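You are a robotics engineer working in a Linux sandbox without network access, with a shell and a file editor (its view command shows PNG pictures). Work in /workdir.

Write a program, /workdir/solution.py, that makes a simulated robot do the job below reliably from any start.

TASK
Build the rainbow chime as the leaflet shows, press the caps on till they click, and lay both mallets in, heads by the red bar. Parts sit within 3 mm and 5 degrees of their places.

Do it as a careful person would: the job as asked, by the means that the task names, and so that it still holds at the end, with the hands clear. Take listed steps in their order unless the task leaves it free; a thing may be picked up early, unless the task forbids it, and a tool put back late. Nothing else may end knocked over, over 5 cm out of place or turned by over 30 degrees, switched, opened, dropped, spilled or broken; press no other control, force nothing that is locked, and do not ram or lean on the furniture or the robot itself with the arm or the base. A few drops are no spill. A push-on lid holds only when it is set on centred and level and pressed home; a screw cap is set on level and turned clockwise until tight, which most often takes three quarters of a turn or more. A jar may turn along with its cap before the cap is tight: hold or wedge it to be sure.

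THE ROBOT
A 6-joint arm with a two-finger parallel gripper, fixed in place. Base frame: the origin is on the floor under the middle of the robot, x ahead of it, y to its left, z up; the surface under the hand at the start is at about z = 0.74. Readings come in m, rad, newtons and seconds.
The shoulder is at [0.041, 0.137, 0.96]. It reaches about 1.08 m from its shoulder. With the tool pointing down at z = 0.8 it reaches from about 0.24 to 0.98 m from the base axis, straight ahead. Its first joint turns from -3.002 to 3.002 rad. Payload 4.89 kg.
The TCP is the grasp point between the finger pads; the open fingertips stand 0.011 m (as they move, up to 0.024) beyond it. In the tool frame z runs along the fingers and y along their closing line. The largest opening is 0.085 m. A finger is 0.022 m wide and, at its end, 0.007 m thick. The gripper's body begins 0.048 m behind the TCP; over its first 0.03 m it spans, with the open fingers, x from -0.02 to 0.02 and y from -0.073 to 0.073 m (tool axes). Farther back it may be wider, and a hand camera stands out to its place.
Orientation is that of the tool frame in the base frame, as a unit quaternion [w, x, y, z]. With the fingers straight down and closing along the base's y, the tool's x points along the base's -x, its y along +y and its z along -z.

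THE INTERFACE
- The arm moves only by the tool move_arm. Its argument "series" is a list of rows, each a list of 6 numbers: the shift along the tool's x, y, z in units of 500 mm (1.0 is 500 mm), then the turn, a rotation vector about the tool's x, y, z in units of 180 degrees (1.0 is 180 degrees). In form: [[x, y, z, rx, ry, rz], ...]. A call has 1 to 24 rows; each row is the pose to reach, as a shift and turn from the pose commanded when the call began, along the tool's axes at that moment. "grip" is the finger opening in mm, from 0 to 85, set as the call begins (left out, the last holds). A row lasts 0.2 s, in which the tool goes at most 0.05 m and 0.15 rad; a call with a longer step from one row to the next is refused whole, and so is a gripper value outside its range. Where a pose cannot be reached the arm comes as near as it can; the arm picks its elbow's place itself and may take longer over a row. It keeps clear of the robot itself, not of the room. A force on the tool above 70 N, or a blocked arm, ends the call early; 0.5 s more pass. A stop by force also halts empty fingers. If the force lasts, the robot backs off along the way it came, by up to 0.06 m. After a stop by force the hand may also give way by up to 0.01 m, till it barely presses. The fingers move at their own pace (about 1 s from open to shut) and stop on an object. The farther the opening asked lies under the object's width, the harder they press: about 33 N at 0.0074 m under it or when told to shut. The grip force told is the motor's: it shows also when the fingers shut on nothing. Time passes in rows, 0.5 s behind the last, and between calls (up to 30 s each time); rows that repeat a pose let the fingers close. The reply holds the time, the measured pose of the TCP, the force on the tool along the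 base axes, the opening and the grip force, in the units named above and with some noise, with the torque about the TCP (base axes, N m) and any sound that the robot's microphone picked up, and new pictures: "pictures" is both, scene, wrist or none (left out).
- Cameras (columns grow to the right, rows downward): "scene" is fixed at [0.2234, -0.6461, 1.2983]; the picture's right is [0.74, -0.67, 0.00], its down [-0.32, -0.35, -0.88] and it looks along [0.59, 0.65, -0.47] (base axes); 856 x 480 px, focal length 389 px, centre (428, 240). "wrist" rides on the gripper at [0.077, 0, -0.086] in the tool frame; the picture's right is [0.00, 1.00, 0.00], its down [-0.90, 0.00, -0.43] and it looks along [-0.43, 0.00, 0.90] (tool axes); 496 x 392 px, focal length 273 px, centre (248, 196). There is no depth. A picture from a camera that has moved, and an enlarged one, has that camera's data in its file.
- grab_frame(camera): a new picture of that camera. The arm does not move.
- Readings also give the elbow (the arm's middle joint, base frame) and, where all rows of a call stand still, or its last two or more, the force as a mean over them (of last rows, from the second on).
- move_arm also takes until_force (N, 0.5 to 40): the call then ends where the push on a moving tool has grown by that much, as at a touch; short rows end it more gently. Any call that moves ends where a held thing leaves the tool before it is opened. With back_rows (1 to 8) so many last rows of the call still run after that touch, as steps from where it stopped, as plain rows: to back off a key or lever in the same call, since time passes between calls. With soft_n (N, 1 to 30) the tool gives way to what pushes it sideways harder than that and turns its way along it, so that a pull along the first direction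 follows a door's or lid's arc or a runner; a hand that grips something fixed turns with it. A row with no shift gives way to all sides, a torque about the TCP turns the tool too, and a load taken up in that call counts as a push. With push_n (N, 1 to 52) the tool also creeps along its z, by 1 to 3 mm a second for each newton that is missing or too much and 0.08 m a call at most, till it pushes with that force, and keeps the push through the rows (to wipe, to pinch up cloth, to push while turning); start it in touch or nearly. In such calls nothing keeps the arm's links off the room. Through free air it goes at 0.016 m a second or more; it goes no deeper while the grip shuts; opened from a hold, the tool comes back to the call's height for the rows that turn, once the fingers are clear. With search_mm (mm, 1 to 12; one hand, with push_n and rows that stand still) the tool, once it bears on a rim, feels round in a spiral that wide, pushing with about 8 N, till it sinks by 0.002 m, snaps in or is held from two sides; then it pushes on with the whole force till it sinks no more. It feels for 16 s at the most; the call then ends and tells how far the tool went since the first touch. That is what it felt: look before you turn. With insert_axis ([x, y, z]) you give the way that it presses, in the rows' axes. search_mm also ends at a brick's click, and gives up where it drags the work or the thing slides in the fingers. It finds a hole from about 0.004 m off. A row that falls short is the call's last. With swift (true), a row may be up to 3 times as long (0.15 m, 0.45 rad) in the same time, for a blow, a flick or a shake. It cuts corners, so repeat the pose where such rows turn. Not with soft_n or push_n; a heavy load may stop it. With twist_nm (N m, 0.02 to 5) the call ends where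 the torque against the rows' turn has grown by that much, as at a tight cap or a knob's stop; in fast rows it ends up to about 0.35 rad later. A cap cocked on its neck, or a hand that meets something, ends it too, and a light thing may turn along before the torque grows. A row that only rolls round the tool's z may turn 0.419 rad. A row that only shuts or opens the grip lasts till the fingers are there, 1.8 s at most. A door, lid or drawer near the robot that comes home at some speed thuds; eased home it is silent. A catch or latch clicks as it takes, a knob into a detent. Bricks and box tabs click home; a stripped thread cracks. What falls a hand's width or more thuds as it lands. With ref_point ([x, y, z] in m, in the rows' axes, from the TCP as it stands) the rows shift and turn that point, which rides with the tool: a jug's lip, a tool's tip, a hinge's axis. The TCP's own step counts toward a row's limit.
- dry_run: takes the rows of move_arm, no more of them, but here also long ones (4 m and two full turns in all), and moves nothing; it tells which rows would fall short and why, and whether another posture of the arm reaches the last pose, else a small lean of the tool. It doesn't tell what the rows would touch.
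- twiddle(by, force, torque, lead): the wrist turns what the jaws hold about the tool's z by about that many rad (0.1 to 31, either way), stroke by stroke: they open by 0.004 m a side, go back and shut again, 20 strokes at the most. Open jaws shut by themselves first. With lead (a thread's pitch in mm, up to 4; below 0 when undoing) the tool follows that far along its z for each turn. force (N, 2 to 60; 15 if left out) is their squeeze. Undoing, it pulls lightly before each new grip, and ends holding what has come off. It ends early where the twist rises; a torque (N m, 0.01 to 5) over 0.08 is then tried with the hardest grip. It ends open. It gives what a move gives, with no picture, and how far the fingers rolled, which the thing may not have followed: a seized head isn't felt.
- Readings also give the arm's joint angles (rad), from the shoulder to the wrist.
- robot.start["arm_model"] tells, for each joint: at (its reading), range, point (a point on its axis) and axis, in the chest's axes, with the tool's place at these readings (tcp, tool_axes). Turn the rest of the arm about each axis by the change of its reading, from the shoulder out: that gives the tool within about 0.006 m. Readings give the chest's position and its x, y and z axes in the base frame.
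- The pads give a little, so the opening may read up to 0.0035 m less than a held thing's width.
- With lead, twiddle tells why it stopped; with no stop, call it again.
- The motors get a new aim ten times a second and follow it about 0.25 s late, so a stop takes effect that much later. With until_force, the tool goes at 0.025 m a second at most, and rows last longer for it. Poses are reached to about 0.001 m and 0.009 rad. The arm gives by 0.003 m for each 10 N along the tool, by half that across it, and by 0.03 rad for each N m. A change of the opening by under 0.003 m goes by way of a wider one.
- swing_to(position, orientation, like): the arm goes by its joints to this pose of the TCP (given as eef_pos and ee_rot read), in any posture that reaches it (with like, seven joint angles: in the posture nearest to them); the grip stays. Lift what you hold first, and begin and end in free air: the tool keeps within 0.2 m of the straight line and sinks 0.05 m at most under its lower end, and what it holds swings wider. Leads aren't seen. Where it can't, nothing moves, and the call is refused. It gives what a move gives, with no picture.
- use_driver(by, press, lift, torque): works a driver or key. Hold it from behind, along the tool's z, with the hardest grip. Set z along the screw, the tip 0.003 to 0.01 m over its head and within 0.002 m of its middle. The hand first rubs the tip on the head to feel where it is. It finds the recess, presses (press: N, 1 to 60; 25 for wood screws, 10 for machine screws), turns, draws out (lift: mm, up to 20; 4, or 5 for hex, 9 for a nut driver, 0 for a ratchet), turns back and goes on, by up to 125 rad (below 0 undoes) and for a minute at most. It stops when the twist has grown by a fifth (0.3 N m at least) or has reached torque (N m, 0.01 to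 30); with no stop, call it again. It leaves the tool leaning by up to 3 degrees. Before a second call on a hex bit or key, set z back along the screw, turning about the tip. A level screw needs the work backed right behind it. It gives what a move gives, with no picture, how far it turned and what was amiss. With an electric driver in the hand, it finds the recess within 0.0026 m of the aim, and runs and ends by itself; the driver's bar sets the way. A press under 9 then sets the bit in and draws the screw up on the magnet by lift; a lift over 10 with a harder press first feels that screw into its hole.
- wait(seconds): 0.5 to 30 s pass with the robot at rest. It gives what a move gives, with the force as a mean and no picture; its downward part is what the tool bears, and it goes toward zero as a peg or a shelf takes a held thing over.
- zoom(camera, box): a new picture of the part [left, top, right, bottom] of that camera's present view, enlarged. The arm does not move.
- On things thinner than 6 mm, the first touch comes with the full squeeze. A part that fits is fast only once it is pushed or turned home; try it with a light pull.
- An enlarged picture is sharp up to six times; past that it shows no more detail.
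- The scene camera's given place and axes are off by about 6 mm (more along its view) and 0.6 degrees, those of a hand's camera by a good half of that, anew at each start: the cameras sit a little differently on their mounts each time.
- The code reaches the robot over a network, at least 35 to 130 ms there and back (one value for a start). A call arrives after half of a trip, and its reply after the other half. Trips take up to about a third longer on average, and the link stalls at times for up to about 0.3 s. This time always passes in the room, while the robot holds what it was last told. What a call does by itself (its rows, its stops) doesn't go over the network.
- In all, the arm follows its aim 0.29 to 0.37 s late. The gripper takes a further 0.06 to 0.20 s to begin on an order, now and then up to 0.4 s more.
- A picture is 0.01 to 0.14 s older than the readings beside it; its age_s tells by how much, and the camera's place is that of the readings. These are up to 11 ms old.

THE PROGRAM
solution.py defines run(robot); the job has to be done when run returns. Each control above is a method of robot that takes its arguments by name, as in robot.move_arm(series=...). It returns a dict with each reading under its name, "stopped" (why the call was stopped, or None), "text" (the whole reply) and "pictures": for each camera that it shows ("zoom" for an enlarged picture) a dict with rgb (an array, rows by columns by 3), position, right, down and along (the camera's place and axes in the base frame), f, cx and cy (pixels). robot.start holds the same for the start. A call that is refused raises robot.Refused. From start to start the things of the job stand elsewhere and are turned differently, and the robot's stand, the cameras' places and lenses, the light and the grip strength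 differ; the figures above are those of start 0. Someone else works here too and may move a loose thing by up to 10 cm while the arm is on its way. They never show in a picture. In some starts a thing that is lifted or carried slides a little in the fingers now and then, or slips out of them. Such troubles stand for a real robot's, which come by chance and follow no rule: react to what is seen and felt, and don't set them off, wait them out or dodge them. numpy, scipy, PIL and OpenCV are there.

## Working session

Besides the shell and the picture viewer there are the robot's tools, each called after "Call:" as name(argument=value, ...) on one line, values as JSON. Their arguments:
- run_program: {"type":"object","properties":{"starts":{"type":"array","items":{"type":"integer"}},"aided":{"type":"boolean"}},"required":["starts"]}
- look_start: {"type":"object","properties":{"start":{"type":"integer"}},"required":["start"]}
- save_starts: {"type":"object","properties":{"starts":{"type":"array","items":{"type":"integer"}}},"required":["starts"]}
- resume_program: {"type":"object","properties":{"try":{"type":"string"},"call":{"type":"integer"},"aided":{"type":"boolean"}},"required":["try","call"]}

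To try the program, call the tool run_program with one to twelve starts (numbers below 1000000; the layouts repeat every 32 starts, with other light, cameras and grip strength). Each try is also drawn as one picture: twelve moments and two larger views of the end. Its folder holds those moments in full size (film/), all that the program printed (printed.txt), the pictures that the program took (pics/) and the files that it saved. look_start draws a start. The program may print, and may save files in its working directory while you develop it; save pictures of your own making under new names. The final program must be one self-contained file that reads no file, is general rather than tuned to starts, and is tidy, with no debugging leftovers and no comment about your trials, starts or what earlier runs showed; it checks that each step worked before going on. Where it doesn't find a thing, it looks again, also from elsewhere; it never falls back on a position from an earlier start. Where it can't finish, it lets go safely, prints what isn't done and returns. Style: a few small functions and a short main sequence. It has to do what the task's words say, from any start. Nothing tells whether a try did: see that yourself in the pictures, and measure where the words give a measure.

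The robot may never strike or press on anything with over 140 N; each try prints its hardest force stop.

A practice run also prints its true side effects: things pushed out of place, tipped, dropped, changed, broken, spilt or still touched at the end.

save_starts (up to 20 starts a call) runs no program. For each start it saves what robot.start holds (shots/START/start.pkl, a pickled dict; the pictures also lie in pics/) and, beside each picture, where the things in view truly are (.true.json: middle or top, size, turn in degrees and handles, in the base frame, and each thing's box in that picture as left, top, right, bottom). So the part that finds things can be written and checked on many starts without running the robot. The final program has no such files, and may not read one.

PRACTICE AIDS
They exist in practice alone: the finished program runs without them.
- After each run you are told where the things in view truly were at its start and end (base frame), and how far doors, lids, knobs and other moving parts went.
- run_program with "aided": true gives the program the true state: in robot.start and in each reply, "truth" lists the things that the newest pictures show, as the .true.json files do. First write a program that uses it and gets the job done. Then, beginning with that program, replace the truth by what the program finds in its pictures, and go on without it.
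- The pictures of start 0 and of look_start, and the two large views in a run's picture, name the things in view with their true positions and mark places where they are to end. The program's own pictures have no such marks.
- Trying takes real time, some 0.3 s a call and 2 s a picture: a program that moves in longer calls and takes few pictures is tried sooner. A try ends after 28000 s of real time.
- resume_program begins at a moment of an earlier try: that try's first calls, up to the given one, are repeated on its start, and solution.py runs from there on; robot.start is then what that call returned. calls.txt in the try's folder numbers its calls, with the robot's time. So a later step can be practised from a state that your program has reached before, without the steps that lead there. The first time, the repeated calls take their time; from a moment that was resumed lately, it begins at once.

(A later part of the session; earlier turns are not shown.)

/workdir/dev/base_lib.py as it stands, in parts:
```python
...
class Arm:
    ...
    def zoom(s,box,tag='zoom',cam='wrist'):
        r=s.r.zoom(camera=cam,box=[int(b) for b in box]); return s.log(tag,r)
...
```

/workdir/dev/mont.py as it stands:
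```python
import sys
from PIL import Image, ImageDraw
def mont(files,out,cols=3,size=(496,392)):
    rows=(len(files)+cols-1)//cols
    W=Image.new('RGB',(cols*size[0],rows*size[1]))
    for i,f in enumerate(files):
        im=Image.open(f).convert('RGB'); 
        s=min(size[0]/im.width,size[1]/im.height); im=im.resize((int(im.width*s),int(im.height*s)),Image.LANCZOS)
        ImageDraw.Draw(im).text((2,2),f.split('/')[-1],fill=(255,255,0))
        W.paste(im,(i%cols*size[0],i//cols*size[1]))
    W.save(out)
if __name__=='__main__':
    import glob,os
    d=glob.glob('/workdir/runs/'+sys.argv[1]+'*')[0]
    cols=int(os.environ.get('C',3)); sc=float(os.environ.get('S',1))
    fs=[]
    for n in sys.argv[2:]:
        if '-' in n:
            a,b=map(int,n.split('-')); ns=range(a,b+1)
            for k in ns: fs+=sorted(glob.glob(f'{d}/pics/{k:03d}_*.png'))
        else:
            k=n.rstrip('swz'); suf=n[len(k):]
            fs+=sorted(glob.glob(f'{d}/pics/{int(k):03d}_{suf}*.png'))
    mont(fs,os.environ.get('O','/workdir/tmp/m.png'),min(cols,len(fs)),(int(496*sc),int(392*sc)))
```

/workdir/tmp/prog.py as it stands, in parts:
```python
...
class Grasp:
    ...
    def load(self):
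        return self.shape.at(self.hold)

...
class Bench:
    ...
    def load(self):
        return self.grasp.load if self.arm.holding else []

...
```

```bash
cd /workdir; python - <<'E'
import json,glob,pickle,numpy as np
np.set_printoptions(precision=3,suppress=True,linewidth=200)
for s in range(22):
    T={}
    for f in sorted(glob.glob(f'shots/{s}/pics/*.true.json')):
        for x in json.load(open(f))['things']: T[(x['name'],tuple(x['centre']))]=x
    st=pickle.load(open(f'shots/{s}/start.pkl','rb'))
    if s==17: print({k:v for k,v in st.items() if k not in('pictures','text')})
    b=[x for x in T.values() if x['name']=='chime base'][0]
    a=np.radians(b['yaw']+90); a=(a+np.pi/2)%np.pi-np.pi/2
    R=np.array([[np.cos(a),np.sin(a)],[-np.sin(a),np.cos(a)]])
    P=np.array([x['centre'][:2] for x in T.values() if any(k in x['name'] for k in('chime','cork','cap','cradle'))])
    Q=(P-b['centre'][:2])@R.T
    h=np.degrees(np.arctan2(P[:,1],P[:,0])); hb=np.degrees(np.arctan2(*b['centre'][1::-1]))
    print(s,[v for k,v in st.items() if 'chest' in k][0],'face',round(np.degrees(a)),'hb',round(hb),'rel',(h-hb).min().round(),(h-hb).max().round(),Q.min(0),Q.max(0),'rmax',np.hypot(*(P-[.06,0]).T).max().round(3),st['eef_pos'])
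E
```

```text
0 [-0.0, -0.0002, 0.9599] face -8 hb 13 rel -37.0 24.0 [-0.218 -0.474] [0.223 0.315] rmax 0.964 [0.5376, 0.2013, 1.0494]
1 [-0.0002, -0.0001, 0.9598] face 4 hb 2 rel -34.0 30.0 [-0.204 -0.486] [0.113 0.348] rmax 0.896 [0.3389, -0.2893, 1.0834]
2 [-0.0, -0.0001, 0.9598] face -2 hb 9 rel -35.0 22.0 [-0.189 -0.469] [0.122 0.292] rmax 0.936 [0.547, 0.1334, 0.9905]
3 [0.0001, -0.0, 0.96] face 1 hb 7 rel -31.0 29.0 [-0.229 -0.368] [0.154 0.335] rmax 0.902 [0.3916, -0.2009, 1.0337]
4 [0.0002, -0.0001, 0.96] face 10 hb 7 rel -38.0 30.0 [-0.275 -0.426] [0.166 0.337] rmax 0.947 [0.4435, -0.2945, 1.0046]
5 [0.0001, -0.0001, 0.96] face 10 hb 8 rel -29.0 23.0 [-0.281 -0.454] [0.156 0.283] rmax 1.018 [0.4139, 0.4416, 0.9883]
6 [-0.0002, 0.0, 0.96] face -2 hb 6 rel -37.0 24.0 [-0.204 -0.484] [0.113 0.312] rmax 0.897 [0.3862, -0.3276, 1.0266]
7 [-0.0, 0.0001, 0.9599] face -11 hb 7 rel -31.0 30.0 [-0.27  -0.397] [0.242 0.31 ] rmax 0.937 [0.5274, 0.1895, 1.0879]
8 [0.0, 0.0001, 0.9601] face -2 hb 10 rel -36.0 31.0 [-0.248 -0.396] [0.057 0.304] rmax 0.842 [0.4747, 0.4272, 1.0852]
9 [-0.0, 0.0001, 0.9602] face -1 hb -4 rel -28.0 28.0 [-0.208 -0.4  ] [0.219 0.343] rmax 1.048 [0.5128, -0.1251, 1.0676]
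10 [0.0001, -0.0, 0.9603] face -3 hb -1 rel -29.0 28.0 [-0.238 -0.39 ] [0.099 0.298] rmax 0.895 [0.402, 0.2586, 1.0268]
11 [0.0001, 0.0002, 0.96] face -1 hb 8 rel -30.0 27.0 [-0.197 -0.413] [0.108 0.33 ] rmax 0.979 [0.5559, -0.0719, 1.0673]
12 [-0.0001, -0.0001, 0.96] face -2 hb 0 rel -33.0 19.0 [-0.242 -0.459] [0.117 0.275] rmax 0.968 [0.4778, -0.4069, 1.0204]
13 [0.0, -0.0, 0.9601] face -2 hb -2 rel -37.0 27.0 [-0.192 -0.445] [0.235 0.341] rmax 0.906 [0.4729, -0.1814, 1.0441]
14 [-0.0001, -0.0, 0.9602] face -6 hb 1 rel -37.0 22.0 [-0.254 -0.512] [0.143 0.328] rmax 1.009 [0.5903, -0.2437, 0.9833]
15 [-0.0, 0.0002, 0.9601] face 2 hb 0 rel -33.0 23.0 [-0.21  -0.395] [0.181 0.353] rmax 0.941 [0.5158, -0.3631, 1.0048]
16 [-0.0001, 0.0001, 0.96] face -1 hb 8 rel -34.0 21.0 [-0.224 -0.481] [0.105 0.309] rmax 1.005 [0.4685, -0.3708, 1.0442]
{'stopped': None, 'clock': 0.0, 'eef_pos': [0.5582, 0.0511, 0.9919], 'ee_rot': [0.0, 0.0, 1.0, 0.0], 'ft_force': [0.6, -0.5, -0.6], 'moment': [-0.01, -0.02, 0.0], 'width': 0.0848, 'grip_force': 0.0, 'joint angles': [-0.169, 0.049, 0.0, 1.916, 1.965, 1.571, -0.169], 'elbow': [0.0822, 0.0026, 1.3819], 'chest position': [-0.0, 0.0001, 0.9602], 'chest axes': [[1.0, 0.0, 0.0], [0.0, 1.0, 0.0], [0.0, 0.0, 1.0]], 'arm_model': {'at': [-0.1686, 0.04852, 0.0, 1.9162, 1.96489, 1.5708, -0.1686], 'range': [[-2.96706, 2.96706], [-1.65806, 1.95477], [0.0, 0.0], [0.03491, 2.86234], [-1.15192, 4.76475], [-2.96706, 2.96706], [-3.05433, 3.05433]], 'point': [[0.06, 0.0, 0.0], [0.0832, 0.136, 0.0], [0.0832, 0.136, 0.0], [0.0815, 0.0034, 0.4245], [0.4383, -0.0573, 0.274], [0.4596, 0.0679, 0.274], [0.5582, 0.0511, 0.174]], 'axis': [[0.0, 0.0, 1.0], [0.1679, 0.9858, 0.0], [0.0, 0.0, 0.0], [0.1679, 0.9858, 0.0], [-0.1679, -0.9858, 0.0], [-0.9858, 0.1679, -0.0001],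 [0.0001, 0.0, -1.0]], 'slides': [False, False, False, False, False, False, False], 'tcp': [0.5582, 0.0511, 0.032], 'tool_axes': [[-1.0, 0.0, -0.0001], [0.0, 1.0, 0.0], [0.0001, 0.0, -1.0]]}}
17 [-0.0, 0.0001, 0.9602] face -50 hb -31 rel -38.0 23.0 [-0.213 -0.497] [0.244 0.359] rmax 0.928 [0.5582, 0.0511, 0.9919]
18 [-0.0, -0.0002, 0.9599] face 2 hb 7 rel -36.0 24.0 [-0.226 -0.44 ] [0.151 0.317] rmax 1.002 [0.2946, 0.3273, 1.0125]
19 [-0.0001, -0.0001, 0.96] face -1 hb 6 rel -35.0 26.0 [-0.242 -0.467] [0.231 0.3  ] rmax 1.033 [0.4641, 0.2584, 0.9944]
20 [0.0, -0.0, 0.9601] face -3 hb 7 rel -31.0 27.0 [-0.236 -0.479] [0.187 0.355] rmax 0.999 [0.5206, -0.1995, 1.0295]
21 [-0.0001, -0.0, 0.9598] face -4 hb 2 rel -33.0 21.0 [-0.227 -0.42 ] [0.136 0.368] rmax 0.952 [0.4037, -0.318, 1.0702]
```

```bash
cd /workdir/dev; ls ../runs/029_start16/pics | grep png | tail -75 | tr '\n' ' '; sed -n 195,240p ../runs/029_start16/calls.txt | tr '\n' ';'; C=4 S=.7 python mont.py 029_start16 185-240
```

```text
210_zoom.png 213_wrist.png 215_wrist.png 216_zoom.png 218_wrist.png 219_zoom.png 221_wrist.png 222_zoom.png 224_wrist.png 225_zoom.png 228_wrist.png 229_zoom.png 231_wrist.png 232_zoom.png 234_wrist.png 236_wrist.png 237_zoom.png 239_wrist.png 240_zoom.png 243_wrist.png 244_zoom.png 246_wrist.png 247_zoom.png 249_wrist.png 250_zoom.png 252_wrist.png 253_zoom.png 255_wrist.png 258_wrist.png 259_zoom.png 261_wrist.png 262_zoom.png 264_wrist.png 265_zoom.png 267_wrist.png 268_zoom.png 271_wrist.png 272_zoom.png 274_wrist.png 275_zoom.png 277_wrist.png 279_wrist.png 280_zoom.png 282_wrist.png 283_zoom.png 286_wrist.png 287_zoom.png 289_wrist.png 290_zoom.png 292_wrist.png 293_zoom.png 295_wrist.png 296_zoom.png 298_wrist.png 300_wrist.png 301_zoom.png 304_wrist.png 305_zoom.png 307_wrist.png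 308_zoom.png 310_wrist.png 311_zoom.png 313_wrist.png 314_zoom.png 316_wrist.png 317_zoom.png 320_wrist.png 322_wrist.png 323_zoom.png 325_wrist.png 326_zoom.png 328_wrist.png 329_zoom.png 331_wrist.png 332_zoom.png 195 288.3 s move_arm;196 288.4 s grab_frame;197 288.8 s zoom;198 290.4 s move_arm;199 290.5 s grab_frame;200 290.9 s zoom;201 295.5 s move_arm;202 295.6 s grab_frame;203 298.2 s move_arm;204 298.3 s grab_frame;205 298.8 s zoom;206 300.6 s move_arm;207 300.7 s grab_frame;208 301.2 s zoom;209 306.6 s move_arm;210 306.7 s grab_frame;211 307.1 s zoom;212 308.9 s move_arm;213 309.0 s grab_frame;214 309.6 s zoom;215 315.1 s move_arm;216 315.2 s grab_frame;217 315.7 s zoom;218 317.3 s move_arm;219 317.3 s grab_frame;220 317.9 s zoom;221 322.5 s move_arm;222 322.6 s grab_frame;223 325.4 s move_arm;224 325.5 s grab_frame;225 326.0 s zoom;226 327.8 s move_arm;227 327.9 s grab_frame;228 328.3 s zoom;229 333.9 s move_arm;230 334.0 s grab_frame;231 334.5 s zoom;232 337.0 s move_arm;233 337.1 s grab_frame;234 337.6 s zoom;235 344.1 s move_arm;236 344.2 s grab_frame;237 344.6 s zoom;238 346.2 s move_arm;239 346.3 s grab_frame;240 346.8 s zoom;
```

```bash
cd /workdir/dev; sed -n 160,196p ../runs/029_start16/calls.txt | tr '\n' ';'; C=4 S=.7 python mont.py 029_start16 183-225
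```

```text
160 234.6 s move_arm;161 234.7 s grab_frame;162 235.1 s zoom;163 241.1 s move_arm;164 243.4 s move_arm;165 246.6 s move_arm;166 248.8 s move_arm;167 250.4 s move_arm;168 251.6 s move_arm;169 252.9 s move_arm;170 253.0 s grab_frame;171 253.5 s zoom;172 255.1 s move_arm;173 255.1 s grab_frame;174 255.7 s zoom;175 261.4 s move_arm;176 261.4 s grab_frame;177 261.9 s zoom;178 263.7 s move_arm;179 263.8 s grab_frame;180 264.2 s zoom;181 269.0 s move_arm;182 269.1 s grab_frame;183 271.8 s move_arm;184 271.9 s grab_frame;185 272.3 s zoom;186 274.1 s move_arm;187 274.2 s grab_frame;188 274.7 s zoom;189 280.3 s move_arm;190 280.4 s grab_frame;191 280.8 s zoom;192 282.4 s move_arm;193 282.5 s grab_frame;194 282.9 s zoom;195 288.3 s move_arm;196 288.4 s grab_frame;
```

View /workdir/tmp/m.png

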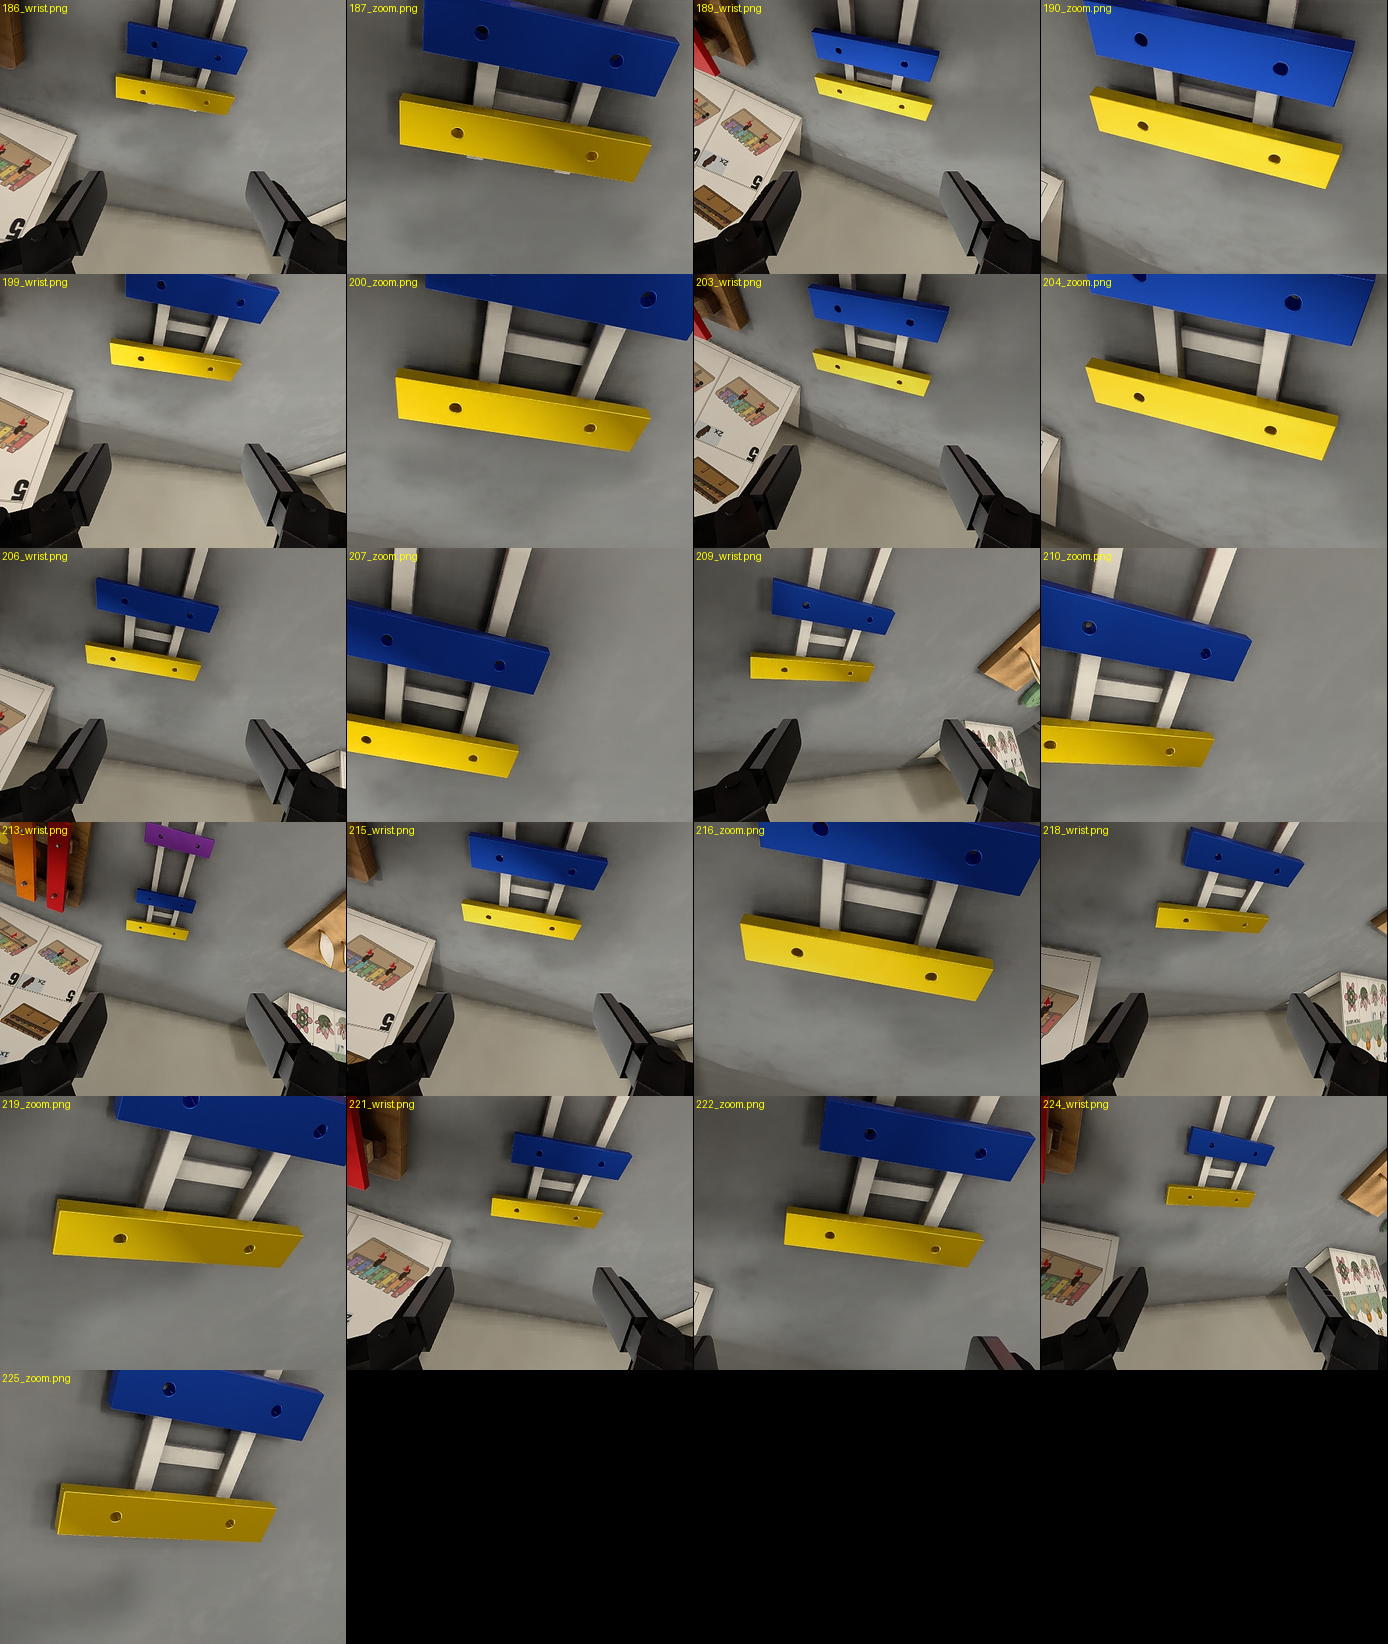

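```bash
cd /workdir; ls -la runs/002_start0/pics runs/003_start0/pics | grep png | head -50; ls tmp | head -80
```

```text
a.png
cal0.pkl
e1.py
e2.py
e3.py
e4.py
e5.py
m.png
m2.png
prog.py
scenes.png
src_1520
src_1615
src_1645
src_1845
src_before_tophat
src_last
t.py
wrists.pngls: cannot access 'runs/002_start0/pics': No such file or directory
ls: cannot access 'runs/003_start0/pics': No such file or directory
```

```bash
cd /workdir; ls runs/002_start0 runs/003_start0 pics; df -h . | tail -1; cd dev; C=3 S=1.0 python mont.py 029_start20 2-19
```

```text
pics:

runs/002_start0:
calls.txt
film.png
printed.txt
solution.py

runs/003_start0:
calls.txt
film.png
log.pkl
printed.txt
solution.py
/dev/vda        252G  7.7G   74G  10% /
```

View /workdir/tmp/m.png

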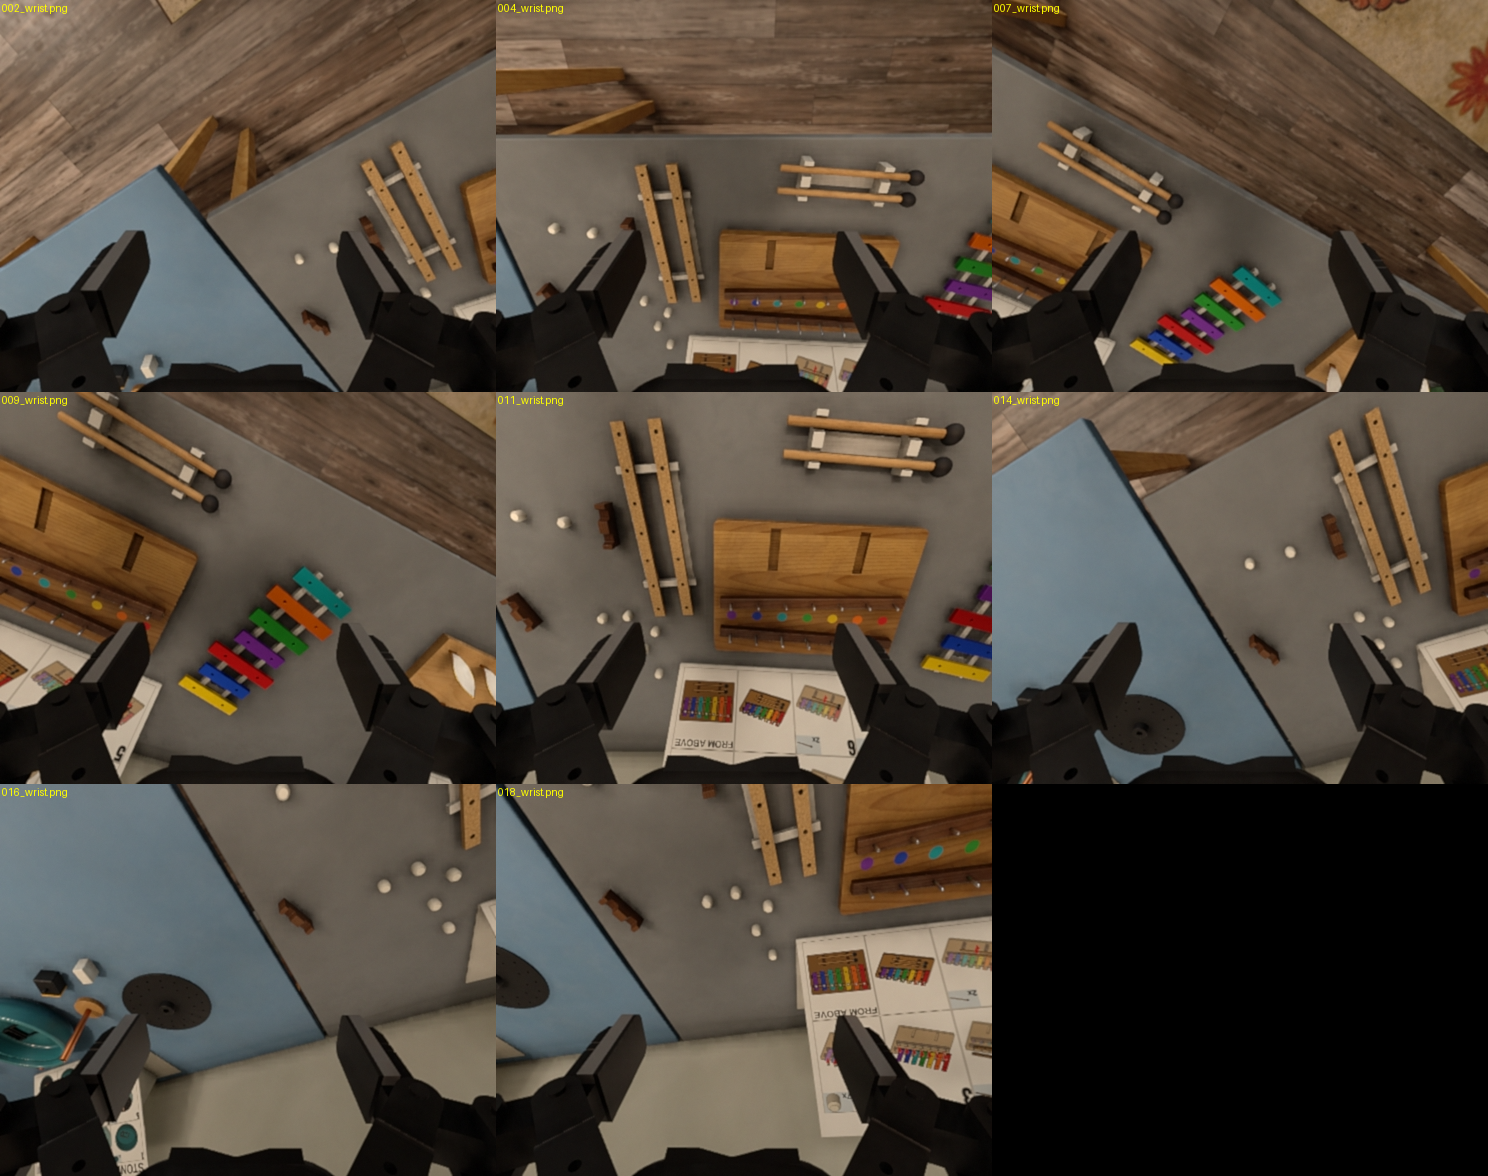

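```bash
cd /workdir; cat runs/002_start0/solution.py | head -40; cat runs/002_start0/calls.txt | head -30; python - <<'E'
import pickle
L=pickle.load(open('runs/003_start0/log.pkl','rb'))
print(type(L),len(L))
E
ls dev/*.png tmp/*.png start0/pics; head -30 dev/ex1.py
```

```text
import numpy as np
def run(robot):
    r = robot.zoom(camera="scene", box=[385,120,565,270])
    print(r["text"])
    r = robot.zoom(camera="scene", box=[410,125,490,205])
    r = robot.zoom(camera="scene", box=[470,135,550,215])
    r = robot.zoom(camera="scene", box=[390,180,470,260])
    r = robot.zoom(camera="scene", box=[450,190,530,270])
    r = robot.zoom(camera="scene", box=[300,200,450,300])
    r = robot.zoom(camera="scene", box=[350,250,560,390])
    r = robot.zoom(camera="wrist", box=[80,300,300,392])
    r = robot.zoom(camera="wrist", box=[120,100,340,320])
    print(r["pictures"]["zoom"].keys(), r["pictures"]["zoom"]["rgb"].shape)
1 0.1 s zoom
2 0.2 s zoom
3 0.3 s zoom
4 0.4 s zoom
5 0.5 s zoom
6 0.6 s zoom
7 0.8 s zoom
8 0.8 s zoom
9 0.9 s zoom
<class 'list'> 36
tmp/a.png
tmp/m.png
tmp/m2.png
tmp/scenes.png
tmp/wrists.png

start0/pics:
000_scene.json
000_scene.png
000_wrist.json
000_wrist.png
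def run(robot):
    a=Arm(robot); a.log('start',robot.start)
    T=robot.start['truth']; print(T if not isinstance(T,list) else T[:2])
    c=np.array([0.759,0.169,0.76])
    try:
        r=a.go([0.76,0.169,0.95],ori(0),pictures='wrist',tag='cal'); print(r['text']); print({k:v for k,v in r.items() if k not in('pictures','text')})
        r=a.grab('again'); print(r['text']); print(r.keys())
        r=a.grab('again')
        for yaw,lean,side,h in [(-8,0,0,.12),(50,0,0,.16),(100,0,0,.16),(-50,0,0,.16),(-100,0,0,.16),(0,-20,0,.16),(0,15,0,.16),(0,0,15,.16),(0,0,-15,.16)]:
            R=ori(yaw,lean,side)
            look=R@np.array([-0.43,0,0.903]); 
            cam=c-look*(h+0.1)
            p=cam-R@np.array([0.077,0,-0.087])
            p[2]=max(p[2],0.87)
            a.go(p,R,pictures='wrist',tag='cal')
        r=a.go([0.80,0.165,0.84],ori(-8),pictures='both',tag='close')
        pic=r['pictures']['wrist']
        a.zoom(box_at(proj(pic,[0.78,0.165,0.78]),4)); a.zoom(box_at(proj(pic,[0.84,0.155,0.79]),4))
        r=a.go([0.72,0.24,0.83],ori(-8),pictures='wrist',tag='slot')
        a.zoom(box_at(proj(r['pictures']['wrist'],[0.70,0.24,0.76]),2))
        r=a.go([0.66,0.455,0.85],ori(-87),tag='bar')
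        r=a.go([0.653,0.455,0.80],ori(-87),pictures='wrist',tag='bar')
        a.zoom(box_at(proj(r['pictures']['wrist'],[0.651,0.49,0.758]),5))
        r=a.go([0.6,0.16,0.87],ori(-95),tag='mallet')
        r=a.go([0.556,0.16,0.84],ori(-95),pictures='wrist',tag='mallet')
        r=a.go([0.58,0.16,0.86],ori(-5),pictures='wrist',tag='mallet')
        r=a.go([0.72,-0.08,0.86],ori(-5),pictures='wrist',tag='strip')
        r=a.go([0.72,-0.058,0.80],ori(-5),pictures='wrist',tag='strip')
        a.zoom(box_at(proj(r['pictures']['wrist'],[0.681,-0.055,0.758]),5))
        r=a.go([0.66,-0.289,0.85],ori(0),tag='cradle')ls: cannot access 'dev/*.png': No such file or directory
```

```bash
cd /workdir; cp solution.py tmp/final_029.py; rm -rf tmp/src_029; cp -r src tmp/src_029; cat > solution.py <<'E'
def run(robot):
    robot.zoom(camera="scene", box=[385,120,565,270])
    robot.zoom(camera="scene", box=[410,125,490,205])
    robot.zoom(camera="scene", box=[470,135,550,215])
E
```

```text
(no output)
```

Call:
run_program(starts=[0], aided=true)

```text
start 0: the program ran to its end; ended at 0 s after 3 calls; force stops 0; side effects: none; picture: runs/031_start0/film.png
truly, at the start (base frame, m): chime base middle [0.759, 0.169, 0.769], turned -98.0 degrees; cork strip middle [0.721, -0.058, 0.754], turned -5.0 degrees; cork strip middle [0.717, -0.105, 0.754], turned -5.0 degrees; red chime bar middle [0.803, 0.462, 0.754], turned -87.0 degrees; orange chime bar middle [0.653, 0.455, 0.754], turned -87.0 degrees; yellow chime bar middle [0.903, 0.467, 0.754], turned -87.0 degrees; green chime bar middle [0.703, 0.458, 0.754], turned -87.0 degrees; teal chime bar middle [0.604, 0.453, 0.754], turned -87.0 degrees; blue chime bar middle [0.853, 0.465, 0.754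], turned -87.0 degrees; purple chime bar middle [0.753, 0.46, 0.754], turned -87.0 degrees; mallet cradle middle [0.63, -0.289, 0.754], turned 133.0 degrees; mallet cradle middle [0.924, -0.261, 0.754], turned -45.0 degrees; chime mallet middle [0.538, 0.16, 0.764], turned -95.0 degrees; chime mallet middle [0.574, 0.157, 0.764], turned -95.0 degrees; pin cap middle [0.883, -0.149, 0.747], turned 121.0 degrees; pin cap middle [0.846, -0.322, 0.747], turned 119.0 degrees
truly, at the end (base frame, m): chime base middle [0.759, 0.169, 0.769], turned -98.0 degrees; cork strip middle [0.721, -0.058, 0.754], turned -5.0 degrees; cork strip middle [0.717, -0.105, 0.754], turned -5.0 degrees; red chime bar middle [0.803, 0.462, 0.754], turned -87.0 degrees; orange chime bar middle [0.653, 0.455, 0.754], turned -87.0 degrees; yellow chime bar middle [0.903, 0.467, 0.754], turned -87.0 degrees; green chime bar middle [0.703, 0.458, 0.754], turned -87.0 degrees; teal chime bar middle [0.604, 0.453, 0.754], turned -87.0 degrees; blue chime bar middle [0.853, 0.465, 0.754], turned -87.0 degrees; purple chime bar middle [0.753, 0.46, 0.754], turned -87.0 degrees; mallet cradle middle [0.63, -0.289, 0.754], turned 133.0 degrees; mallet cradle middle [0.924, -0.261, 0.754], turned -45.0 degrees; chime mallet middle [0.538, 0.16, 0.764], turned -95.0 degrees; chime mallet middle [0.574, 0.157, 0.764], turned -95.0 degrees; pin cap middle [0.883, -0.149, 0.747], turned 121.0 degrees; pin cap middle [0.846, -0.322, 0.747], turned 119.0 degrees
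```

```bash
cd /workdir; cp tmp/final_029.py solution.py; cd dev; C=2 S=1.6 python mont.py 030_start0 1-3
```

```text
Traceback (most recent call last):
  File "/workdir/dev/mont.py", line 14, in <module>
    d=glob.glob('/workdir/runs/'+sys.argv[1]+'*')[0]
      ~~~~~~~~~~~~~~~~~~~~~~~~~~~~~~~~~~~~~~~~~~~^^^
IndexError: list index out of range
```

View /workdir/tmp/m.png

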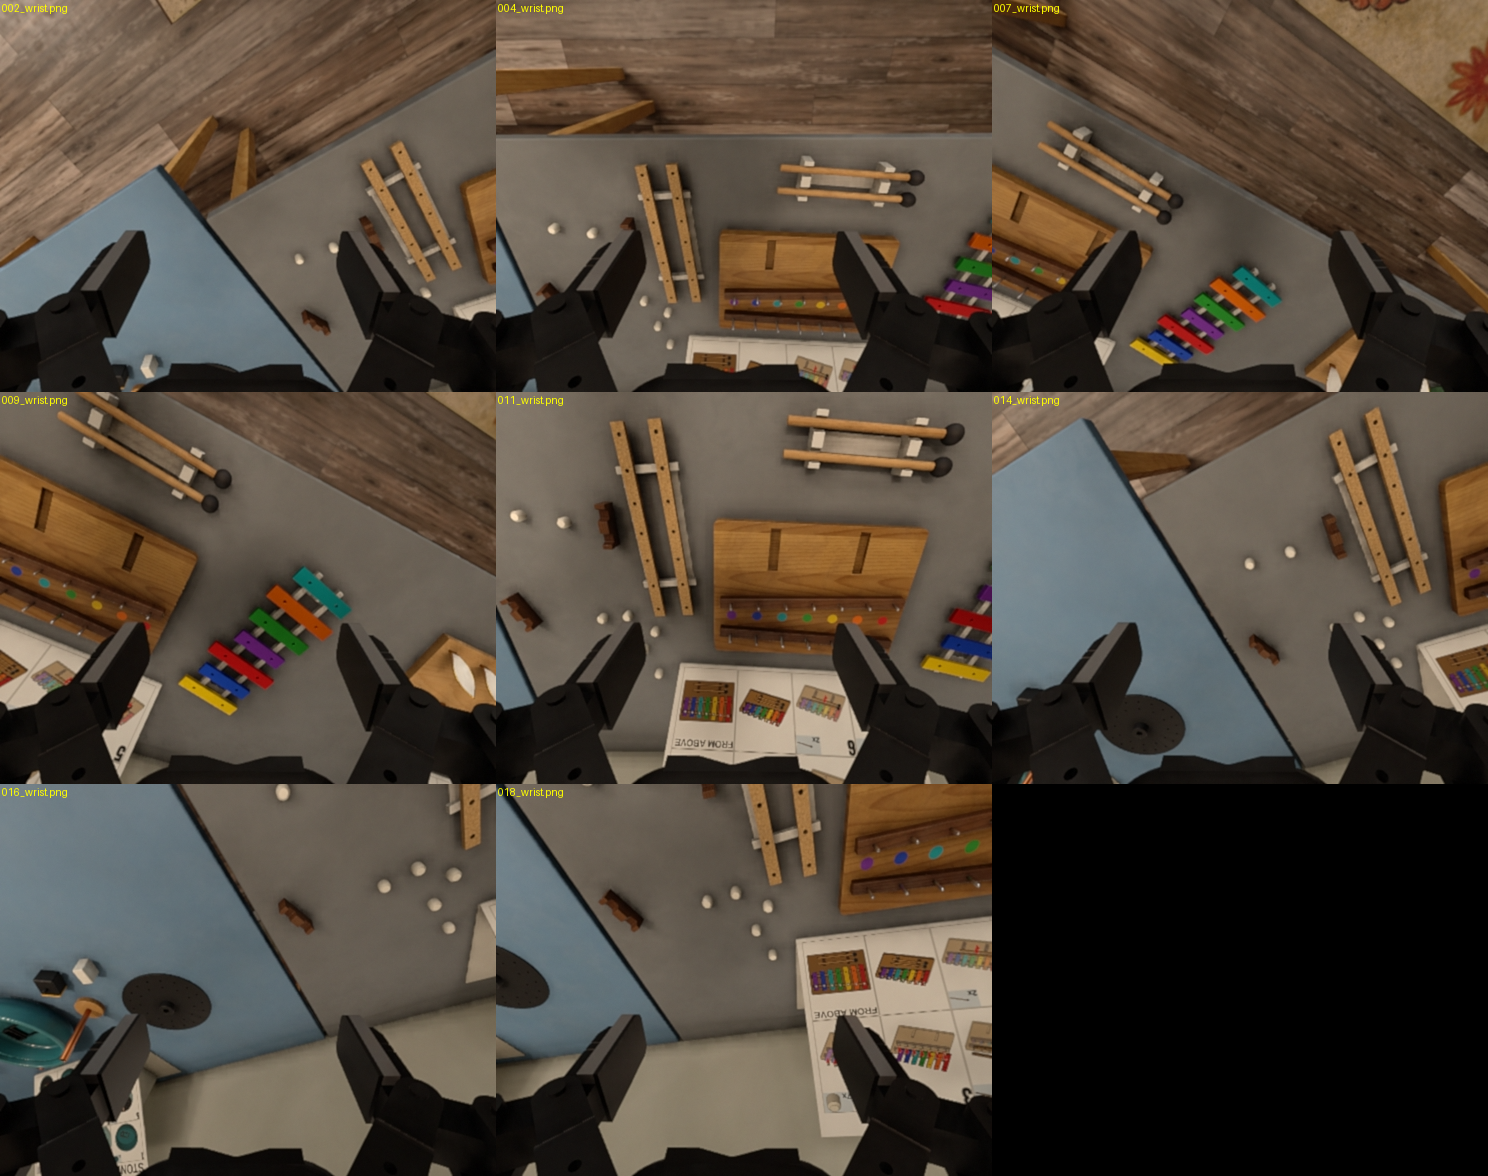

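```bash
cd /workdir/dev; C=2 S=1.5 python mont.py 031_start0 2-3
```

```text
(no output)
```

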